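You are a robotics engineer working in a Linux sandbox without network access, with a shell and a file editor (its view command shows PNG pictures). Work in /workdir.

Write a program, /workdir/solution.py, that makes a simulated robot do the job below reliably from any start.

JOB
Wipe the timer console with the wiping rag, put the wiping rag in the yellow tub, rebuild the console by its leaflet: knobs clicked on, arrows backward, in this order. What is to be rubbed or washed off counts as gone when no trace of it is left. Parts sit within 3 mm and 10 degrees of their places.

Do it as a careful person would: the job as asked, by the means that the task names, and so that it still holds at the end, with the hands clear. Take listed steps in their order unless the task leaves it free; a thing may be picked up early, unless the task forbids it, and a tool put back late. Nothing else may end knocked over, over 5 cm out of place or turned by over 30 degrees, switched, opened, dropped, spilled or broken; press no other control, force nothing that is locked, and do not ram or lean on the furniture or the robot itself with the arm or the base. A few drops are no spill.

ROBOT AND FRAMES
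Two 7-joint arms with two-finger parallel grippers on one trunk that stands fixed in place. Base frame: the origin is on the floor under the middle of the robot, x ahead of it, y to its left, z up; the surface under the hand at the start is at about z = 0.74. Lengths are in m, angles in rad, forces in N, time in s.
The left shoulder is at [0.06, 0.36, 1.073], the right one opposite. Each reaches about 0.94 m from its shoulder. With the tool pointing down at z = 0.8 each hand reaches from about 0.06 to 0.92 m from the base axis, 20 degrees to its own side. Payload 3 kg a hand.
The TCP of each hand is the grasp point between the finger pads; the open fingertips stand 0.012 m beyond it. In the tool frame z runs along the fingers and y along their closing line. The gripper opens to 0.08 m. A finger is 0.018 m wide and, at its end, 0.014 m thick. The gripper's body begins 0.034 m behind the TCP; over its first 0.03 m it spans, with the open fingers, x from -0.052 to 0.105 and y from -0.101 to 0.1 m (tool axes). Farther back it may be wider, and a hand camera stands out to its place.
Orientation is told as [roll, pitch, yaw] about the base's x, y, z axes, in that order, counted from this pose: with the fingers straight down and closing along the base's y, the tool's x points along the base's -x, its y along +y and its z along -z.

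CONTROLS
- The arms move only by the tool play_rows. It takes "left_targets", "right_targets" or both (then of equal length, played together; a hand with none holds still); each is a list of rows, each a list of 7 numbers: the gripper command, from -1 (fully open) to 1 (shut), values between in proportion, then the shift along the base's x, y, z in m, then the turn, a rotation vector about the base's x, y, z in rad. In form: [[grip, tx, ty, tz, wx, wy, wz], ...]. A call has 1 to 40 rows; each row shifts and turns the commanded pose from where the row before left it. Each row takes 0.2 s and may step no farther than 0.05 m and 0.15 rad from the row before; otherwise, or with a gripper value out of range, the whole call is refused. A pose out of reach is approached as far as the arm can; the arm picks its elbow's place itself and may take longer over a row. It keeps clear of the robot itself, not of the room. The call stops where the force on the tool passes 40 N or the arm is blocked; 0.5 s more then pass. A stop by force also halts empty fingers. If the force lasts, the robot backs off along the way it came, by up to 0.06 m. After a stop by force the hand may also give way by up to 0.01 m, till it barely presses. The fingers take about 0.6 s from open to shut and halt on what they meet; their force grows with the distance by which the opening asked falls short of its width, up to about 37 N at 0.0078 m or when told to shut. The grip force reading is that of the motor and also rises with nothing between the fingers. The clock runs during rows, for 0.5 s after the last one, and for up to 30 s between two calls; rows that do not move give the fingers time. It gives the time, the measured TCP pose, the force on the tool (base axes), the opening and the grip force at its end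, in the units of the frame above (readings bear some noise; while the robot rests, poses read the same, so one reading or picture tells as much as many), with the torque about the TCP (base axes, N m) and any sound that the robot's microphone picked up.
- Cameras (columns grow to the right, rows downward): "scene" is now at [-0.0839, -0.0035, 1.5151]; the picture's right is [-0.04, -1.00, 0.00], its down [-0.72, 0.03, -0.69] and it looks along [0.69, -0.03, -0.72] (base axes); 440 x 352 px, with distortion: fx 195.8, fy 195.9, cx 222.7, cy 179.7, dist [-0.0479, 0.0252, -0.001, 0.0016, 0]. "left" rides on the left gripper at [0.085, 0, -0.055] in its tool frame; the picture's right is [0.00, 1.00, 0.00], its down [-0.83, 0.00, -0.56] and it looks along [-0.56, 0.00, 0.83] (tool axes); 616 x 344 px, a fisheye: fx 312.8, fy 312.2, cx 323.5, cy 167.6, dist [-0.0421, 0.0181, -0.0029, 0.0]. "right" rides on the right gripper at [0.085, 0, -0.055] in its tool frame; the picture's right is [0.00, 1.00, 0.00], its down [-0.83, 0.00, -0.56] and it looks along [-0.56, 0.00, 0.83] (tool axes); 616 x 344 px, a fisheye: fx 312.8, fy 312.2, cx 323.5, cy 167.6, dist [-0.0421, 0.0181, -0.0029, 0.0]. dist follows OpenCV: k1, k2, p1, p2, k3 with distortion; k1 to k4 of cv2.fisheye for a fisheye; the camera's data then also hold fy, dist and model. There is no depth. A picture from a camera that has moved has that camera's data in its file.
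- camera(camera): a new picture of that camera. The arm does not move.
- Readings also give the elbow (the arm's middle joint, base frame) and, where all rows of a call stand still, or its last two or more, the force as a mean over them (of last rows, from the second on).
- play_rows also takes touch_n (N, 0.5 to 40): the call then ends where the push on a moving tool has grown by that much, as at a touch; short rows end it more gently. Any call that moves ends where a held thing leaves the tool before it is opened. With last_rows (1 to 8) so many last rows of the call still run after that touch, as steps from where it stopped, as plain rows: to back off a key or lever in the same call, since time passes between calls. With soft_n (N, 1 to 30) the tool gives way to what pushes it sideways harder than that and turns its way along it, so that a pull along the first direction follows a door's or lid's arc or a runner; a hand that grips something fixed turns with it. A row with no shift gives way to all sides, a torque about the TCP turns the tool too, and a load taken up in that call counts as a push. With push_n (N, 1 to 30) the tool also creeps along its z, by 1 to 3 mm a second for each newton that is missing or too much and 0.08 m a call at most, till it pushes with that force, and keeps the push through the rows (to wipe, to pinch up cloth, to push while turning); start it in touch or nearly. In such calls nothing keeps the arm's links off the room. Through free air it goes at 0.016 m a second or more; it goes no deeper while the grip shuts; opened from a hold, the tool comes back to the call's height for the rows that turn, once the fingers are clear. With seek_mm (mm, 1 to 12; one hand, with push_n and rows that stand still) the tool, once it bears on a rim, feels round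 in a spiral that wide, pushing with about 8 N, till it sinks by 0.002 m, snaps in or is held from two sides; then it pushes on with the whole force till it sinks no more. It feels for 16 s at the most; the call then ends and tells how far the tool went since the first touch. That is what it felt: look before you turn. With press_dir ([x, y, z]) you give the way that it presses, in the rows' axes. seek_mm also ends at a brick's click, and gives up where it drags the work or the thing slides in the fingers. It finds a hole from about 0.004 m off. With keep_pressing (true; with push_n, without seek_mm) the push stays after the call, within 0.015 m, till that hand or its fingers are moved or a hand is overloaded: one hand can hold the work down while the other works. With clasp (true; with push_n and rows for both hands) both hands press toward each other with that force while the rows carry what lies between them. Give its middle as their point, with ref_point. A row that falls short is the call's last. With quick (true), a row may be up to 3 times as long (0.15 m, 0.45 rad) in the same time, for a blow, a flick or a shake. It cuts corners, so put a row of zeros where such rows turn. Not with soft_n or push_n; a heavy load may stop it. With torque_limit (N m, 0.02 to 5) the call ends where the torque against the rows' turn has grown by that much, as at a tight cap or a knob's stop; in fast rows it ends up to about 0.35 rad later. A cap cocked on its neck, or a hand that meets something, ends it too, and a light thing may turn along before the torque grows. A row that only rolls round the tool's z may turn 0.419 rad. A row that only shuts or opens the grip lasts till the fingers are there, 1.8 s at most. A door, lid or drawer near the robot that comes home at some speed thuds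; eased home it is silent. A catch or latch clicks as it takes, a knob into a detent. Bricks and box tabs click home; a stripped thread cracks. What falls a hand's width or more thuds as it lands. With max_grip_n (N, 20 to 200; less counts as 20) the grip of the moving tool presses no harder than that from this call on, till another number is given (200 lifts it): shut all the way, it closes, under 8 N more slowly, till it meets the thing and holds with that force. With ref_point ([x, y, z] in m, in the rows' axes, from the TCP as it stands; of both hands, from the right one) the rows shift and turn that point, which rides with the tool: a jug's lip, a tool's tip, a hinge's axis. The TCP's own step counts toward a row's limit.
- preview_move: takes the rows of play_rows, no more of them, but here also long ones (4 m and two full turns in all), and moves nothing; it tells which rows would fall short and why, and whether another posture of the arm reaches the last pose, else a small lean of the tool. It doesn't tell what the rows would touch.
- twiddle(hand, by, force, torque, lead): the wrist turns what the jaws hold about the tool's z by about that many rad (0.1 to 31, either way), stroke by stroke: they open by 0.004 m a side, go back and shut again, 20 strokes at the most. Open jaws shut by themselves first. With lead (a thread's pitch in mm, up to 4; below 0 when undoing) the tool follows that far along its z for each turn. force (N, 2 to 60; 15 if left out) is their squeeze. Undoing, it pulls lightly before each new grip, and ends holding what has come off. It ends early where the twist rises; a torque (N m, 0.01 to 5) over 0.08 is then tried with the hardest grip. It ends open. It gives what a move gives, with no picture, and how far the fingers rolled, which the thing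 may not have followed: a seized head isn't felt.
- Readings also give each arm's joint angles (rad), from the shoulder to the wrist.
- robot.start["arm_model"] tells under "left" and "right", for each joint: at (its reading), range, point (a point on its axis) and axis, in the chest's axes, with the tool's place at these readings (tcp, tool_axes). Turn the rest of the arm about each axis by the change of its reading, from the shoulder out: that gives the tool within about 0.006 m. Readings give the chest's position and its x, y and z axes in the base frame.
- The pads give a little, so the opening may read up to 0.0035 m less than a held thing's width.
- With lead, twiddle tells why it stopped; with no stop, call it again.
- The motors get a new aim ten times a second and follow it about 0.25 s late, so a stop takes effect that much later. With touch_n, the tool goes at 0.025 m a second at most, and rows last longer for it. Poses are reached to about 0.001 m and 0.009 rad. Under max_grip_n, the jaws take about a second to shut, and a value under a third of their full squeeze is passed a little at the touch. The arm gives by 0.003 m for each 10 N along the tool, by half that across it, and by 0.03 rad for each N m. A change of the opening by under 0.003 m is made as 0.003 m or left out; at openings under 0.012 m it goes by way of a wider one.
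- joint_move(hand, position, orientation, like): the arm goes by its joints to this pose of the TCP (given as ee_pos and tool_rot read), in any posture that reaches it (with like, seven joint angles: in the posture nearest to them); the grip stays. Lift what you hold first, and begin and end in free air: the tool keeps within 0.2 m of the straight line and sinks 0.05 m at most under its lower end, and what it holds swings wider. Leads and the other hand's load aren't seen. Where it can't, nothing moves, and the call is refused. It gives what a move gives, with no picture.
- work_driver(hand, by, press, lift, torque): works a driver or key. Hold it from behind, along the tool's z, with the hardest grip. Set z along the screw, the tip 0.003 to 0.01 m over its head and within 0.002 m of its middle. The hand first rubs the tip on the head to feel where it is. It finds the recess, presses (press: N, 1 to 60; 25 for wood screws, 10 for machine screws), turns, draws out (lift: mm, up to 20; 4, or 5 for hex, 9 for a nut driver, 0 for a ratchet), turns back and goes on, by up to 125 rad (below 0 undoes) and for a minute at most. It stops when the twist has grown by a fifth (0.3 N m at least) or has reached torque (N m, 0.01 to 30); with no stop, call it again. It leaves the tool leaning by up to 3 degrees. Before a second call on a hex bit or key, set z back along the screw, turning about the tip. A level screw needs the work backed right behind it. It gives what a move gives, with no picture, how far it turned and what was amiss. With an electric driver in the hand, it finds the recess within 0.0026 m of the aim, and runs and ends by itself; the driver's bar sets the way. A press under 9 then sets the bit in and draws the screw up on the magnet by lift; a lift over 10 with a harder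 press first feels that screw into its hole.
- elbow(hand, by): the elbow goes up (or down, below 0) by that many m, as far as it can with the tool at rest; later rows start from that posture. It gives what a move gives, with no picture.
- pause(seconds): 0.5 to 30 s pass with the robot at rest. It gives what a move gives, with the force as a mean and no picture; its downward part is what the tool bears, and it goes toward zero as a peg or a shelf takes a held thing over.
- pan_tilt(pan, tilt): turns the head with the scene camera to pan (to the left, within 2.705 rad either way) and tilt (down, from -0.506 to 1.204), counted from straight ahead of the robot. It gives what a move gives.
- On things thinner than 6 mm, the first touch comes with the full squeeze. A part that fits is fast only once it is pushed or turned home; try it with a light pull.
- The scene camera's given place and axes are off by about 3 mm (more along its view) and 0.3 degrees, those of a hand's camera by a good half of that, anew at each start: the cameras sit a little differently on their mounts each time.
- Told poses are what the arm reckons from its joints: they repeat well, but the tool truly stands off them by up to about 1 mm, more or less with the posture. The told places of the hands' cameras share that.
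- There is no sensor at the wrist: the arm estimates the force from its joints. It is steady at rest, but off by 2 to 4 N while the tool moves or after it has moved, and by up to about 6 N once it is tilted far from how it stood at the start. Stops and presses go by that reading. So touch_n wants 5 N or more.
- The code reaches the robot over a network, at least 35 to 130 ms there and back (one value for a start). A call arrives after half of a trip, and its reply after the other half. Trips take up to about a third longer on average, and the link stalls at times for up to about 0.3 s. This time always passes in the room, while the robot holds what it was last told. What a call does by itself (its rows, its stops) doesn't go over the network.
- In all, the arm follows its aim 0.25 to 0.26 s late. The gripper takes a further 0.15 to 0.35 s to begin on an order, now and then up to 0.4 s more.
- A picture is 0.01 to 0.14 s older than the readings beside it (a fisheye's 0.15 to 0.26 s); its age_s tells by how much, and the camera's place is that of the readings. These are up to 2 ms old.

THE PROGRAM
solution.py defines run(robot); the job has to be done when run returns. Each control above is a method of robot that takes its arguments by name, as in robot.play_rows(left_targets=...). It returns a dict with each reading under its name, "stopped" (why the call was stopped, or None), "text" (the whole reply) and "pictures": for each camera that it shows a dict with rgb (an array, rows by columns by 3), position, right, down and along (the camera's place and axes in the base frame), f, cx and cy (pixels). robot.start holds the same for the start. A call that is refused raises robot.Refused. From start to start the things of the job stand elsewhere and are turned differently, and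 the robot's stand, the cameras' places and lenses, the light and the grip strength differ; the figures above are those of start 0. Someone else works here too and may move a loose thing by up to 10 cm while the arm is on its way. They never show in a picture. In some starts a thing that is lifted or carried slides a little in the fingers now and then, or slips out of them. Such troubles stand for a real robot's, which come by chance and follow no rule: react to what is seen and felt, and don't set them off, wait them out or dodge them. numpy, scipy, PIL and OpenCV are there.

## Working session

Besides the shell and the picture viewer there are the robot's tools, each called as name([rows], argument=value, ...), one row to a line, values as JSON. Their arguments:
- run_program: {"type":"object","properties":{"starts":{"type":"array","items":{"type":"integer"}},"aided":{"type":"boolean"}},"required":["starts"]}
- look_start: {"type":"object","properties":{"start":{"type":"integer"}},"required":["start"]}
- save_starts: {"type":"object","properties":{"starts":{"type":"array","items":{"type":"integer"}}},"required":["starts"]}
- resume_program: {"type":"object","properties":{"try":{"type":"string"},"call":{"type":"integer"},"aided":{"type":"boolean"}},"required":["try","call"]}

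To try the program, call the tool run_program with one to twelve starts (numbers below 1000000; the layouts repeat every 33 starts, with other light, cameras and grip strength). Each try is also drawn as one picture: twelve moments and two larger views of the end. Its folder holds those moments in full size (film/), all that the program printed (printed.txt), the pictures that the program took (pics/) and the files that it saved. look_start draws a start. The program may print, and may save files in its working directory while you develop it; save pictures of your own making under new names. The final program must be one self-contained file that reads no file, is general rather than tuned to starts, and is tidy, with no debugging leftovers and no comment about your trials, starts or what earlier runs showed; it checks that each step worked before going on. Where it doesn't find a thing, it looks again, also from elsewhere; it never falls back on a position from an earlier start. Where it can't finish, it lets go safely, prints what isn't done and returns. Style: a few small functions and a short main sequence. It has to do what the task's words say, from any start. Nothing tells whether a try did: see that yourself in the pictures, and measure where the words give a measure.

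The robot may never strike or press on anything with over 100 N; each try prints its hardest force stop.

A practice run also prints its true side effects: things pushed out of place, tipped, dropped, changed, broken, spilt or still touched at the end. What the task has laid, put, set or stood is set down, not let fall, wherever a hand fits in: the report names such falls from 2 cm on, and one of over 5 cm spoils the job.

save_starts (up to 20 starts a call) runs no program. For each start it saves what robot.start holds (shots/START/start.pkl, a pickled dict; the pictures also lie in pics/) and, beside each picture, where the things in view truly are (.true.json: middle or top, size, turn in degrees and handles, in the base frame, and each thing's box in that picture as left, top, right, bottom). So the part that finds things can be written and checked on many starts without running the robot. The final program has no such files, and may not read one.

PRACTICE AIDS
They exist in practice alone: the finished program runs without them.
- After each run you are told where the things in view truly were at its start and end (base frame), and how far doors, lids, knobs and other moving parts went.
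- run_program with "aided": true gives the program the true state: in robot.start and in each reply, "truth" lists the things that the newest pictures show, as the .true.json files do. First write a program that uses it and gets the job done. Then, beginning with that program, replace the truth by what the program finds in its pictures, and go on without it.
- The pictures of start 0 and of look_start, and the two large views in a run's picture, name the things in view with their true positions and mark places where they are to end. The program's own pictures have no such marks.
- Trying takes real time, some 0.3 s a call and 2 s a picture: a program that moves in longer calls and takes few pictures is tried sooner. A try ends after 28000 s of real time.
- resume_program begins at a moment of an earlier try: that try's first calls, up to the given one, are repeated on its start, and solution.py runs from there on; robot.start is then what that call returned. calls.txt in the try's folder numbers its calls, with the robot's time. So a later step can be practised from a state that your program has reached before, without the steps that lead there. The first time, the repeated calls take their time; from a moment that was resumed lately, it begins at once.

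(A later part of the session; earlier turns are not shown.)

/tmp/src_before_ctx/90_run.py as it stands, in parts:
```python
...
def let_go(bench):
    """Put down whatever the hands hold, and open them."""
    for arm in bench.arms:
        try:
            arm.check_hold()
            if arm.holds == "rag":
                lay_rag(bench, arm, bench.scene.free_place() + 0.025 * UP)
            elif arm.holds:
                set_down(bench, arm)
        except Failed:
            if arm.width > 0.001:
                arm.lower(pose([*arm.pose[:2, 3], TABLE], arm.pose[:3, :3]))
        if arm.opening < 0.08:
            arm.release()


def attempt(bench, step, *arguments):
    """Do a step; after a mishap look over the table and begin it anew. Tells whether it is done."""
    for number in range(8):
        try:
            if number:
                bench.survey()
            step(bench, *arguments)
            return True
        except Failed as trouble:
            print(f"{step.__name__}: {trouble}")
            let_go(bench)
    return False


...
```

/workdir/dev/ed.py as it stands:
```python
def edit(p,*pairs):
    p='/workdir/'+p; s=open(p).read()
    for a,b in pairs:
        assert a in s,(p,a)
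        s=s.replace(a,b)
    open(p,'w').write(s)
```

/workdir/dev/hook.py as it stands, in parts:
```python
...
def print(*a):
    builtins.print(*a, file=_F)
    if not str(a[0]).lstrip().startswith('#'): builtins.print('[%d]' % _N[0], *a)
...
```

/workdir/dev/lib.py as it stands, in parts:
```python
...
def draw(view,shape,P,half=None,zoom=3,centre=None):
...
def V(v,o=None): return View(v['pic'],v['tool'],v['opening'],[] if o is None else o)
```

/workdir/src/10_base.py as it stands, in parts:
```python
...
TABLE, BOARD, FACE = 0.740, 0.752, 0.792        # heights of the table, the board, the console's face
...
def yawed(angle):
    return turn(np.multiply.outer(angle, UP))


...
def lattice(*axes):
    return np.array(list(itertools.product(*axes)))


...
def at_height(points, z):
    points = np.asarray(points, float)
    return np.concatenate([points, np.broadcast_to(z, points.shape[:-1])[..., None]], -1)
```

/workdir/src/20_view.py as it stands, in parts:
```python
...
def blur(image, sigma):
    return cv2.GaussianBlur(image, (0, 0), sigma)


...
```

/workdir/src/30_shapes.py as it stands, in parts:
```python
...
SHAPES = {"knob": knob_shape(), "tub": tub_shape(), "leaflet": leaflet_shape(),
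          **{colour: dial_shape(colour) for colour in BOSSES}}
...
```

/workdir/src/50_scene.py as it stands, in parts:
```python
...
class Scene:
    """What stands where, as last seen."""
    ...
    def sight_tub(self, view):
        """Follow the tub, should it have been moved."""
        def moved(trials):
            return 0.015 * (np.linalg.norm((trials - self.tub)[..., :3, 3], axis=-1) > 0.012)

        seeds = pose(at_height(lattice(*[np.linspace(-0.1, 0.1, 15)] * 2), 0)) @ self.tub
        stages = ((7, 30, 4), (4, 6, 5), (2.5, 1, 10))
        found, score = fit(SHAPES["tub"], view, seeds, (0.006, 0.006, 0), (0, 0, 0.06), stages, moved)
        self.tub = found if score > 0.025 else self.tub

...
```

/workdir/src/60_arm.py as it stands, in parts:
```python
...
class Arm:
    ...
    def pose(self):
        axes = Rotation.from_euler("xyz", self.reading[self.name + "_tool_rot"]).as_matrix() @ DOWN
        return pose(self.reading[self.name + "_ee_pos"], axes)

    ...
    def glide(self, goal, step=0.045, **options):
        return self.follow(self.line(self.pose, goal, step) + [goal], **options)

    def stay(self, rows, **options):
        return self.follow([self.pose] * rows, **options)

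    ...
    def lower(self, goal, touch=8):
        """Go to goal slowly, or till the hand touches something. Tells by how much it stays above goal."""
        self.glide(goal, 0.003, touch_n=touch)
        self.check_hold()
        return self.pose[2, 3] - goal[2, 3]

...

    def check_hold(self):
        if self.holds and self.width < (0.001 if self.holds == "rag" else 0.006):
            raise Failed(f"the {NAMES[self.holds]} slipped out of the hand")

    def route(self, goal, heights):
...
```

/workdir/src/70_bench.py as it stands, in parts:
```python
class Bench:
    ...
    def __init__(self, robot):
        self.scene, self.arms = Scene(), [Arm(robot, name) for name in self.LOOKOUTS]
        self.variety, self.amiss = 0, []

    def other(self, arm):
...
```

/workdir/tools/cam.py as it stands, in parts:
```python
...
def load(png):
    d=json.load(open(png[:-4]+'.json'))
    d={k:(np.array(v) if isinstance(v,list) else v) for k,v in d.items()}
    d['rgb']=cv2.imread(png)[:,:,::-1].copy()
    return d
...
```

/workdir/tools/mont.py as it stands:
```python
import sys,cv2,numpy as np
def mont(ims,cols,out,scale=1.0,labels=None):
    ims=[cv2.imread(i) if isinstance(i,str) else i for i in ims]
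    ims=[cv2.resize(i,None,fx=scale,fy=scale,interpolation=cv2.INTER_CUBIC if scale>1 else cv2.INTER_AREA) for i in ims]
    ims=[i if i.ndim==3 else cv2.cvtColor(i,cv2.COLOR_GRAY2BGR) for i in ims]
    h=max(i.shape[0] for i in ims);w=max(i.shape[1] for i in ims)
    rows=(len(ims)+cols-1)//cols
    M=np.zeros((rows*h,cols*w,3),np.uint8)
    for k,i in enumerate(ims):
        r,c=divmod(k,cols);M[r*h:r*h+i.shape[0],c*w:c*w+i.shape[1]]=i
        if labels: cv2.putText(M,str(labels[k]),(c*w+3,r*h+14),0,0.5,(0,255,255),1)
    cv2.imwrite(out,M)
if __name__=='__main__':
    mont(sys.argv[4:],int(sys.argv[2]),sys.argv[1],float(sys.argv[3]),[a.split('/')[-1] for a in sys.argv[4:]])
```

```bash
cd /workdir/dev; cat > b14.py <<'EOF'
from lib import *
C=pickle.load(open('tub.pkl','rb'))
ims=[]
for c in C[::4][:12]:
    w=V(c['v'])
    y=w.tints['yellow']; top=w.image.max(2)
    r,g,b=np.moveaxis(blur(w.image,1.5),2,0)
    m=(b>1.15*r)|(top<0.08)
    m=cv2.dilate(cv2.morphologyEx(np.uint8(m),cv2.MORPH_OPEN,np.ones((7,7))),np.ones((15,15)))>0
    im=np.uint8(np.clip(w.image[:,:,::-1]*255,0,255)); 
    e=cv2.morphologyEx(np.uint8(m),cv2.MORPH_GRADIENT,np.ones((3,3)))>0
    im[e]=(255,0,255); ims.append(im[::-1,::-1].copy())
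mont(ims,3,'/workdir/v/p.png',0.8,[c['run'] for c in C[::4][:12]])
EOF
python3 b14.py
```

```text
(no output)
```

View /workdir/v/p.png

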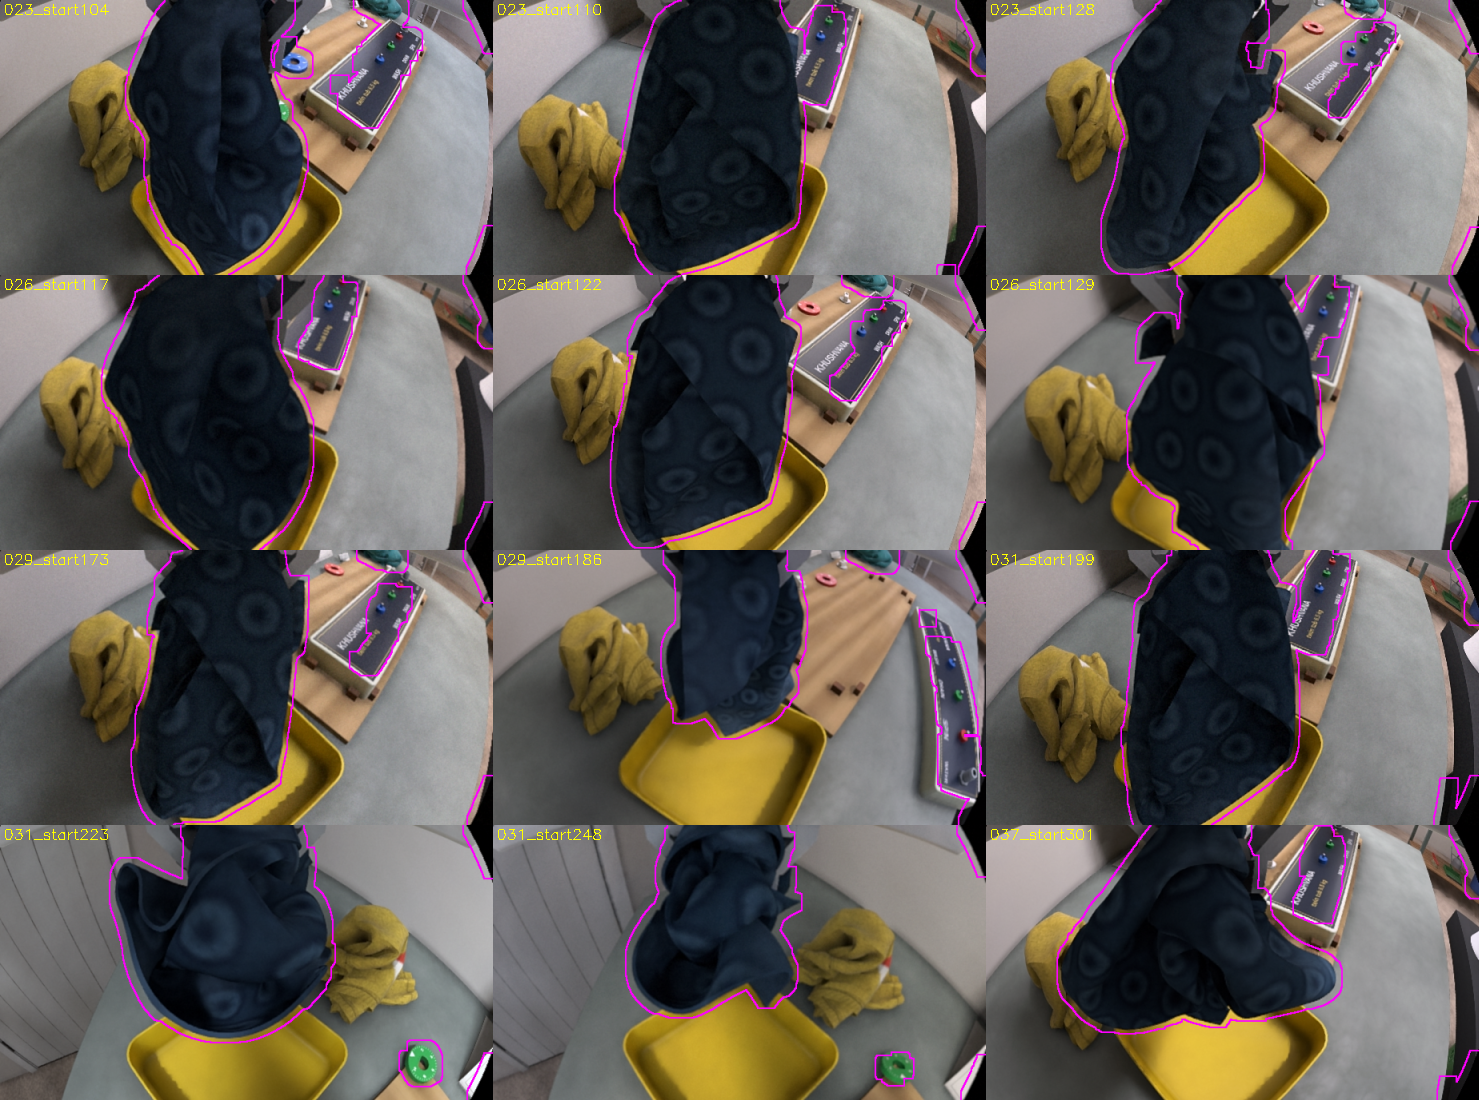

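```bash
cd /workdir/dev; cat > b15.py <<'EOF'
from lib import *
import multiprocessing as mp
C=pickle.load(open('tub.pkl','rb'))
def job(i):
    c=C[i]; out=[]
    rng=np.random.default_rng(i)
    T=pose([*c['tub']['centre'][:2],TABLE+.055],yawed(np.radians(c['tub']['yaw'])))
    for mask in (0,1):
        row=[]
        for sh in (0,0,0.04,0.08):
            w=V(c['v'])
            if mask:
                r,g,b=np.moveaxis(blur(w.image,1.5),2,0)
                m=(b>1.15*r)|(b+r<0.12)
                w.free*=1-cv2.dilate(cv2.morphologyEx(np.uint8(m),cv2.MORPH_OPEN,np.ones((7,7))),np.ones((15,15)))
            a=rng.uniform(0,6.28); S=Scene(); S.tub=pose([sh*np.cos(a)+rng.normal()*.002,sh*np.sin(a)+rng.normal()*.002,0])@T
            S.sight_tub(w); row.append((round(np.linalg.norm((S.tub-T)[:2,3])*1000),SCORES[-1]))
        out.append(row)
    return c['run'],out
with mp.Pool(6) as p:
    R=p.map(job,range(len(C)))
for r,o in R: print(r,o[0],'|',o[1])
for m in (0,1): print([sum(o[m][k][0]>12 for r,o in R) for k in range(4)])
EOF
nproc; time python3 b15.py
```

```text
2
023_start104 [(3, 0.087), (3, 0.087), (3, 0.072), (3, 0.072)] | [(3, 0.097), (3, 0.097), (3, 0.082), (3, 0.082)]
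023_start105 [(3, 0.038), (3, 0.038), (40, 0.023), (80, 0.019)] | [(3, 0.053), (3, 0.053), (3, 0.038), (3, 0.038)]
023_start106 [(1, 0.054), (1, 0.054), (1, 0.039), (1, 0.039)] | [(1, 0.063), (1, 0.063), (1, 0.048), (1, 0.048)]
023_start107 [(1, 0.054), (1, 0.054), (1, 0.039), (1, 0.039)] | [(2, 0.064), (2, 0.064), (2, 0.05), (2, 0.05)]
023_start110 [(5, 0.048), (4, 0.048), (5, 0.033), (5, 0.033)] | [(3, 0.058), (3, 0.058), (3, 0.043), (3, 0.043)]
023_start111 [(2, 0.083), (2, 0.083), (2, 0.068), (2, 0.068)] | [(2, 0.092), (2, 0.092), (2, 0.077), (2, 0.077)]
023_start112 [(1, 0.07), (1, 0.07), (1, 0.055), (1, 0.055)] | [(1, 0.079), (1, 0.079), (1, 0.064), (1, 0.064)]
023_start113 [(2, 0.047), (2, 0.047), (2, 0.032), (2, 0.032)] | [(1, 0.061), (1, 0.061), (1, 0.046), (1, 0.046)]
023_start128 [(2, 0.068), (2, 0.068), (98, 0.049), (98, 0.049)] | [(2, 0.078), (2, 0.078), (2, 0.063), (2, 0.063)]
023_start131 [(1, 0.085), (1, 0.086), (1, 0.071), (1, 0.067)] | [(1, 0.093), (1, 0.093), (1, 0.078), (1, 0.078)]
026_start114 [(1, 0.037), (1, 0.037), (38, 0.022), (79, 0.022)] | [(2, 0.059), (2, 0.059), (2, 0.044), (2, 0.044)]
026_start115 [(4, 0.032), (4, 0.032), (41, 0.016), (78, 0.017)] | [(4, 0.047), (4, 0.047), (4, 0.032), (4, 0.032)]
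026_start117 [(5, 0.061), (5, 0.061), (5, 0.046), (5, 0.046)] | [(5, 0.07), (5, 0.07), (5, 0.055), (5, 0.055)]
026_start118 [(3, 0.054), (3, 0.054), (100, 0.049), (3, 0.039)] | [(3, 0.065), (3, 0.065), (3, 0.05), (3, 0.05)]
026_start119 [(2, 0.071), (2, 0.071), (2, 0.056), (2, 0.056)] | [(3, 0.076), (3, 0.076), (3, 0.061), (3, 0.061)]
026_start121 [(2, 0.096), (2, 0.096), (2, 0.081), (2, 0.081)] | [(2, 0.097), (2, 0.097), (2, 0.082), (2, 0.082)]
026_start122 [(7, 0.037), (7, 0.037), (41, 0.022), (80, 0.022)] | [(5, 0.055), (5, 0.055), (5, 0.04), (5, 0.04)]
026_start123 [(1, 0.083), (1, 0.083), (1, 0.068), (1, 0.068)] | [(1, 0.096), (1, 0.096), (1, 0.081), (1, 0.081)]
026_start125 [(2, 0.052), (2, 0.052), (96, 0.033), (2, 0.037)] | [(2, 0.071), (2, 0.071), (2, 0.056), (2, 0.056)]
026_start126 [(2, 0.075), (2, 0.075), (2, 0.06), (2, 0.06)] | [(1, 0.086), (1, 0.086), (1, 0.071), (1, 0.071)]
026_start129 [(4, 0.053), (4, 0.053), (4, 0.038), (4, 0.038)] | [(4, 0.062), (4, 0.062), (4, 0.046), (4, 0.047)]
026_start130 [(3, 0.131), (3, 0.131), (3, 0.116), (3, 0.116)] | [(2, 0.137), (2, 0.137), (2, 0.122), (2, 0.122)]
029_start165 [(4, 0.067), (4, 0.067), (4, 0.052), (4, 0.052)] | [(4, 0.073), (4, 0.073), (4, 0.058), (4, 0.058)]
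029_start166 [(2, 0.059), (2, 0.059), (2, 0.044), (2, 0.044)] | [(1, 0.073), (1, 0.073), (1, 0.058), (1, 0.058)]
029_start173 [(0, 0.056), (0, 0.056), (0, 0.041), (0, 0.041)] | [(1, 0.064), (1, 0.064), (0, 0.049), (0, 0.049)]
029_start175 [(1, -0.018), (2, -0.018), (39, -0.004), (80, 0.013)] | [(1, 0.01), (3, 0.01), (40, -0.002), (81, -0.002)]
029_start182 [(1, 0.14), (1, 0.14), (1, 0.124), (1, 0.125)] | [(1, 0.133), (1, 0.133), (1, 0.118), (1, 0.118)]
029_start184 [(3, 0.064), (3, 0.064), (3, 0.049), (3, 0.049)] | [(4, 0.077), (4, 0.077), (4, 0.062), (4, 0.062)]
029_start186 [(1, 0.097), (1, 0.097), (1, 0.082), (1, 0.082)] | [(1, 0.104), (1, 0.104), (1, 0.089), (1, 0.089)]
029_start192 [(5, 0.072), (5, 0.072), (5, 0.056), (5, 0.056)] | [(5, 0.087), (5, 0.087), (5, 0.072), (5, 0.072)]
029_start194 [(4, 0.069), (4, 0.069), (4, 0.054), (4, 0.054)] | [(4, 0.079), (4, 0.08), (4, 0.065), (4, 0.064)]
029_start196 [(4, 0.061), (4, 0.061), (4, 0.046), (4, 0.046)] | [(3, 0.072), (3, 0.072), (3, 0.057), (3, 0.057)]
031_start199 [(0, 0.051), (0, 0.051), (0, 0.036), (0, 0.036)] | [(1, 0.062), (1, 0.062), (1, 0.047), (1, 0.046)]
031_start208 [(2, 0.009), (4, 0.009), (36, -0.006), (82, -0.006)] | [(3, 0.021), (2, 0.021), (42, 0.001), (77, 0.006)]
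031_start215 [(2, 0.152), (2, 0.152), (2, 0.137), (2, 0.137)] | [(2, 0.138), (2, 0.138), (2, 0.123), (2, 0.123)]
031_start219 [(3, 0.021), (3, 0.021), (40, 0.018), (83, 0.006)] | [(4, 0.036), (4, 0.036), (38, 0.021), (81, 0.022)]
031_start223 [(4, 0.08), (4, 0.08), (4, 0.065), (4, 0.065)] | [(4, 0.085), (4, 0.085), (4, 0.07), (4, 0.07)]
031_start225 [(3, 0.062), (3, 0.062), (3, 0.048), (3, 0.048)] | [(3, 0.078), (3, 0.078), (3, 0.063), (3, 0.063)]
031_start226 [(4, 0.076), (4, 0.076), (4, 0.061), (4, 0.061)] | [(4, 0.083), (4, 0.083), (4, 0.068), (4, 0.068)]
031_start229 [(1, -0.007), (2, -0.007), (41, 0.005), (80, -0.015)] | [(5, 0.014), (4, 0.014), (43, -0.001), (81, -0.001)]
031_start248 [(0, 0.079), (0, 0.079), (0, 0.064), (0, 0.064)] | [(0, 0.081), (0, 0.081), (0, 0.066), (0, 0.065)]
031_start252 [(1, 0.064), (1, 0.064), (1, 0.049), (1, 0.049)] | [(1, 0.074), (1, 0.074), (1, 0.059), (1, 0.059)]
037_start299 [(1, 0.065), (1, 0.065), (1, 0.05), (1, 0.05)] | [(0, 0.074), (0, 0.074), (0, 0.059), (0, 0.059)]
037_start300 [(4, 0.079), (4, 0.079), (4, 0.064), (4, 0.064)] | [(3, 0.091), (3, 0.091), (3, 0.076), (3, 0.076)]
037_start301 [(4, 0.059), (4, 0.059), (3, 0.044), (4, 0.044)] | [(3, 0.074), (3, 0.074), (3, 0.059), (3, 0.059)]
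037_start302 [(2, 0.061), (2, 0.061), (2, 0.046), (2, 0.046)] | [(1, 0.073), (1, 0.073), (2, 0.058), (1, 0.058)]
037_start303 [(4, 0.063), (4, 0.063), (4, 0.048), (4, 0.048)] | [(4, 0.077), (4, 0.077), (4, 0.062), (4, 0.062)]
037_start304 [(4, 0.053), (4, 0.053), (4, 0.038), (4, 0.038)] | [(4, 0.07), (4, 0.07), (4, 0.055), (4, 0.055)]
037_start306 [(3, 0.075), (3, 0.075), (3, 0.06), (3, 0.06)] | [(2, 0.08), (2, 0.08), (2, 0.065), (2, 0.065)]
037_start308 [(1, 0.042), (1, 0.043), (1, 0.027), (1, 0.027)] | [(1, 0.056), (1, 0.056), (1, 0.041), (1, 0.041)]
037_start309 [(27, 0.054), (27, 0.054), (51, 0.052), (27, 0.054)] | [(28, 0.071), (28, 0.071), (28, 0.086), (28, 0.071)]
037_start310 [(4, 0.052), (4, 0.052), (4, 0.037), (4, 0.037)] | [(5, 0.057), (5, 0.057), (5, 0.042), (5, 0.042)]
037_start314 [(4, 0.103), (4, 0.103), (4, 0.088), (4, 0.088)] | [(4, 0.106), (4, 0.106), (4, 0.091), (4, 0.091)]
037_start318 [(64, 0.063), (64, 0.063), (64, 0.063), (64, 0.063)] | [(4, 0.062), (4, 0.062), (4, 0.047), (4, 0.047)]
[2, 2, 13, 11]
[1, 1, 5, 5]
real	0m33.173s
user	1m4.674s
sys	0m0.767s
```

```bash
cd /workdir/dev; cat > b16.py <<'EOF'
from lib import *
C=pickle.load(open('tub.pkl','rb'))
c=[c for c in C if '309' in c['run']][0]
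T=pose([*c['tub']['centre'][:2],TABLE+.055],yawed(np.radians(c['tub']['yaw'])))
print(c['tub'],[t for t in c['v']['truth'] if 'tub' in t['name']])
w=V(c['v']); S=Scene(); S.tub=T; S.sight_tub(w)
mont([draw(w,SHAPES['tub'],T,zoom=1),draw(w,SHAPES['tub'],S.tub,zoom=1)],2,'/workdir/v/p.png',1.2,['true','fit'])
print(S.tub[:3,3])
EOF
python3 b16.py; grep -n "tub" /workdir/runs/037_start309/log.txt | head -20
```

```text
{'name': 'yellow tub', 'centre': [0.601, 0.115, 0.767], 'size': [0.17, 0.18, 0.055], 'yaw': -89.0, 'tilt': 0, 'foot_top_z': [0.74, 0.795]} [{'name': 'rag tub', 'top': [0.601, 0.115, 0.744], 'size': [0.164, 0.174], 'yaw': -89.0}, {'name': 'yellow tub', 'centre': [0.601, 0.115, 0.767], 'size': [0.17, 0.18, 0.055], 'yaw': -89.0, 'tilt': 0, 'foot_top_z': [0.74, 0.795]}]
[0.62832622 0.11306204 0.79500004]
1:#12 tub [0.128, 0.176, 0.2, 0.1, 0.231] [0.6   0.114]
35:#62 tub [0.133] [0.599 0.117]
36:#66 sight_tub [0.054] [0.628 0.113] [[0.601, 0.115, 0.767]]
39:#86 tub [0.2, 0.218, 0.223, 0.121, 0.23] [0.598 0.113]
104:#232 tub [0.185, 0.059, 0.151, 0.138, 0.17] [0.6   0.114]
```

View /workdir/v/p.png

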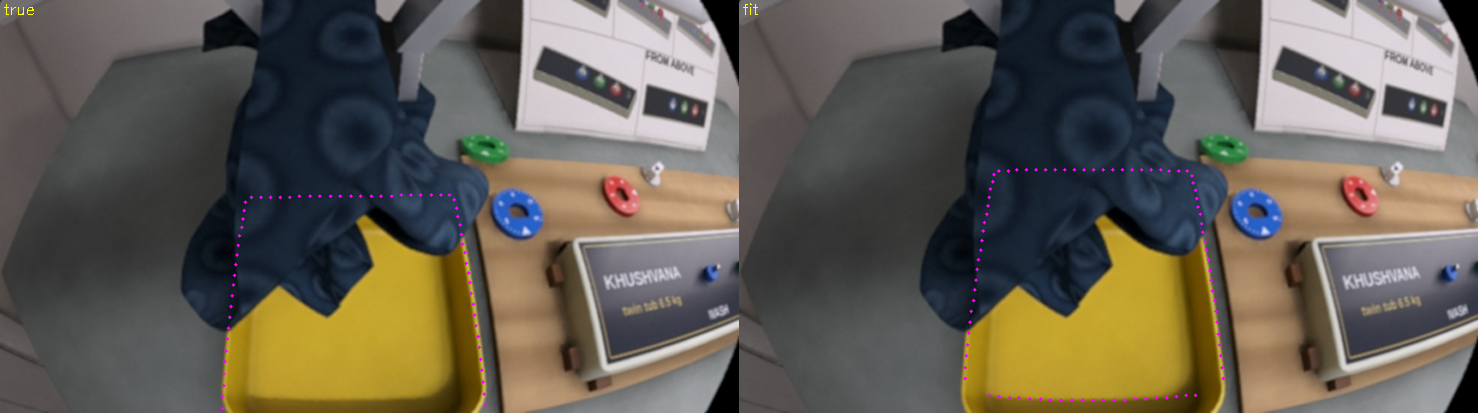

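```bash
cd /workdir/dev; cat > b15.py <<'EOF'
from lib import *
import multiprocessing as mp
C=pickle.load(open('tub.pkl','rb'))
def job(i):
    c=C[i]; out=[]
    T=pose([*c['tub']['centre'][:2],TABLE+.055],yawed(np.radians(c['tub']['yaw'])))
    for mode in range(4):
        row=[]; rng=np.random.default_rng(i)
        for sh in (0,0,0.04,0.08):
            w=V(c['v'])
            r,g,b=np.moveaxis(blur(w.image,1.5),2,0)
            m=(b>1.15*r)|(b+r<0.12)
            w.free*=1-cv2.dilate(cv2.morphologyEx(np.uint8(m),cv2.MORPH_OPEN,np.ones((7,7))),np.ones((15,15)))
            r,g,b=np.moveaxis(w.image,2,0)
            if mode==1: w.layers['yellow']=np.minimum(w.layers['yellow'],0.3)
            if mode==2: w.layers['yellow']=(2*g-r-b)/(w.image.max(2)+.05)
            if mode==3: w.layers['yellow']=0.5*w.tints['yellow']
            a=rng.uniform(0,6.28); S=Scene(); S.tub=pose([sh*np.cos(a)+rng.normal()*.002,sh*np.sin(a)+rng.normal()*.002,0])@T
            S.sight_tub(w); row.append((round(np.linalg.norm((S.tub-T)[:2,3])*1000),SCORES[-1]))
        out.append(row)
    return c['run'],out
with mp.Pool(2) as p:
    R=p.map(job,range(len(C)))
for m in range(4):
    print(m,[sum(o[m][k][0]>12 for r,o in R) for k in range(4)])
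    for r,o in R:
        if any(x[0]>12 for x in o[m]): print('   ',r,o[m])
EOF
time python3 b15.py
```

```text
0 [1, 1, 5, 5]
    029_start175 [(1, 0.01), (2, 0.01), (39, -0.014), (80, -0.005)]
    031_start208 [(2, 0.021), (4, 0.021), (36, 0.006), (82, 0.006)]
    031_start219 [(4, 0.037), (4, 0.036), (40, 0.021), (83, 0.021)]
    031_start229 [(1, 0.014), (2, 0.014), (41, 0.001), (80, -0.001)]
    037_start309 [(28, 0.071), (28, 0.071), (28, 0.071), (28, 0.071)]
1 [0, 0, 6, 6]
    026_start115 [(3, 0.035), (3, 0.034), (41, 0.019), (78, 0.019)]
    029_start175 [(1, 0.005), (2, 0.006), (39, -0.002), (80, -0.008)]
    031_start208 [(2, 0.012), (4, 0.012), (36, -0.003), (82, -0.003)]
    031_start219 [(5, 0.03), (5, 0.03), (40, 0.015), (83, 0.015)]
    031_start229 [(1, 0.007), (2, 0.005), (41, 0.001), (80, -0.005)]
    037_start309 [(9, 0.044), (6, 0.043), (33, 0.029), (41, 0.029)]
2 [0, 0, 6, 6]
    026_start115 [(4, 0.037), (4, 0.037), (41, 0.022), (78, 0.022)]
    029_start175 [(1, 0.006), (2, 0.005), (39, -0.003), (80, -0.009)]
    031_start208 [(2, 0.016), (4, 0.016), (36, 0.001), (82, 0.001)]
    031_start219 [(4, 0.031), (4, 0.031), (40, 0.016), (83, 0.016)]
    031_start229 [(1, 0.007), (2, 0.007), (41, 0.0), (80, -0.001)]
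    037_start309 [(4, 0.055), (4, 0.055), (35, 0.04), (27, 0.04)]
3 [0, 0, 4, 4]
    029_start175 [(1, 0.009), (2, 0.009), (39, 0.006), (80, -0.007)]
    031_start208 [(2, 0.019), (4, 0.019), (36, 0.004), (82, 0.004)]
    031_start229 [(1, 0.009), (2, 0.009), (41, 0.0), (80, 0.005)]
    037_start309 [(3, 0.065), (5, 0.065), (27, 0.05), (27, 0.05)]
real	1m9.352s
user	2m13.321s
sys	0m0.439s
```

```bash
cd /workdir; cat dev/ed.py; python3 - <<'EOF'
import sys; sys.path.insert(0,'dev')
from ed import edit
edit('src/50_scene.py',('''        """Follow the tub, should it have been moved."""
''','''        """Follow the tub, should it have been moved, in a view from the hand that the rag hangs from."""
'''),('''        seeds = pose(at_height(lattice(*[np.linspace(-0.1, 0.1, 15)] * 2), 0)) @ self.tub
''','''        red, _, blue = np.moveaxis(blur(view.image, 1.5), 2, 0)
        rag = cv2.morphologyEx(np.uint8((blue > 1.15 * red) | (blue + red < 0.12)), cv2.MORPH_OPEN, np.ones((7, 7)))
        view.free *= 1 - cv2.dilate(rag, np.ones((15, 15)))
        view.layers["yellow"] = 0.5 * view.tints["yellow"]      # without the shading, which can pass for a rim
        seeds = pose(at_height(lattice(*[np.linspace(-0.1, 0.1, 15)] * 2), 0)) @ self.tub
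'''))
EOF
grep -rh "left the tool\|leaves the tool" runs/03*/log.txt | head -5; cat build.sh; awk 'length>120' src/*.py
```

```text
def edit(p,*pairs):
    p='/workdir/'+p; s=open(p).read()
    for a,b in pairs:
        assert a in s,(p,a)
        s=s.replace(a,b)
    open(p,'w').write(s)
 #234 t398 r {} [0.7821, -0.4329, 0.8586] F [-0.8, -1.1, 2.4] w 0.0 the held thing left the tool
 #114 t211 r {} [0.8438, -0.3681, 0.8428] F [0.1, 0.1, -0.7] w 0.0 the held thing left the tool
 #224 t383 l {} [0.6997, -0.0085, 0.8343] F [0.8, 1.2, 1.3] w 0.029 the held thing left the tool
 #93 t164 r {} [0.7383, -0.3765, 0.8471] F [0.2, 0.9, -0.5] w 0.0254 the held thing left the tool
 #91 t156 r {} [0.6476, -0.2742, 0.8651] F [0.6, -0.6, -0.4] w 0.0414 the held thing left the tool
#!/bin/sh
# usage: build.sh [dev files...]
cd /workdir && cat src/*.py "$@" > solution.py && python3 -m py_compile solution.py && rm -rf __pycache__ && wc -l solution.py
```

```bash
cd /workdir; python3 - <<'EOF'
import sys; sys.path.insert(0,'dev')
from ed import edit
edit('src/60_arm.py',('''    def check_hold(self):
''','''    def check_hold(self):
        if "left the tool" in (self.reading.get("stopped") or ""):
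            self.stay(4)        # time for the jaws to close on nothing
'''))
edit('src/70_bench.py',('''        self.variety, self.amiss = 0, []
''','''        self.robot, self.variety, self.amiss = robot, 0, []
'''))
edit('src/90_run.py',('''                arm.lower(pose([*arm.pose[:2, 3], TABLE], arm.pose[:3, :3]))
''','''                arm.glide(pose([*arm.pose[:2, 3], TABLE], arm.pose[:3, :3]), 0.003, touch_n=8)
'''),('''        except Failed as trouble:
''','''        except (Failed, bench.robot.Refused) as trouble:
'''))
EOF
./build.sh; awk 'length>120' solution.py; python3 -m pyflakes solution.py 2>&1 | head; grep -n -i "truth\|pickle\|open(" solution.py
```

```text
1415 solution.py
python3.13: No module named pyflakes
```

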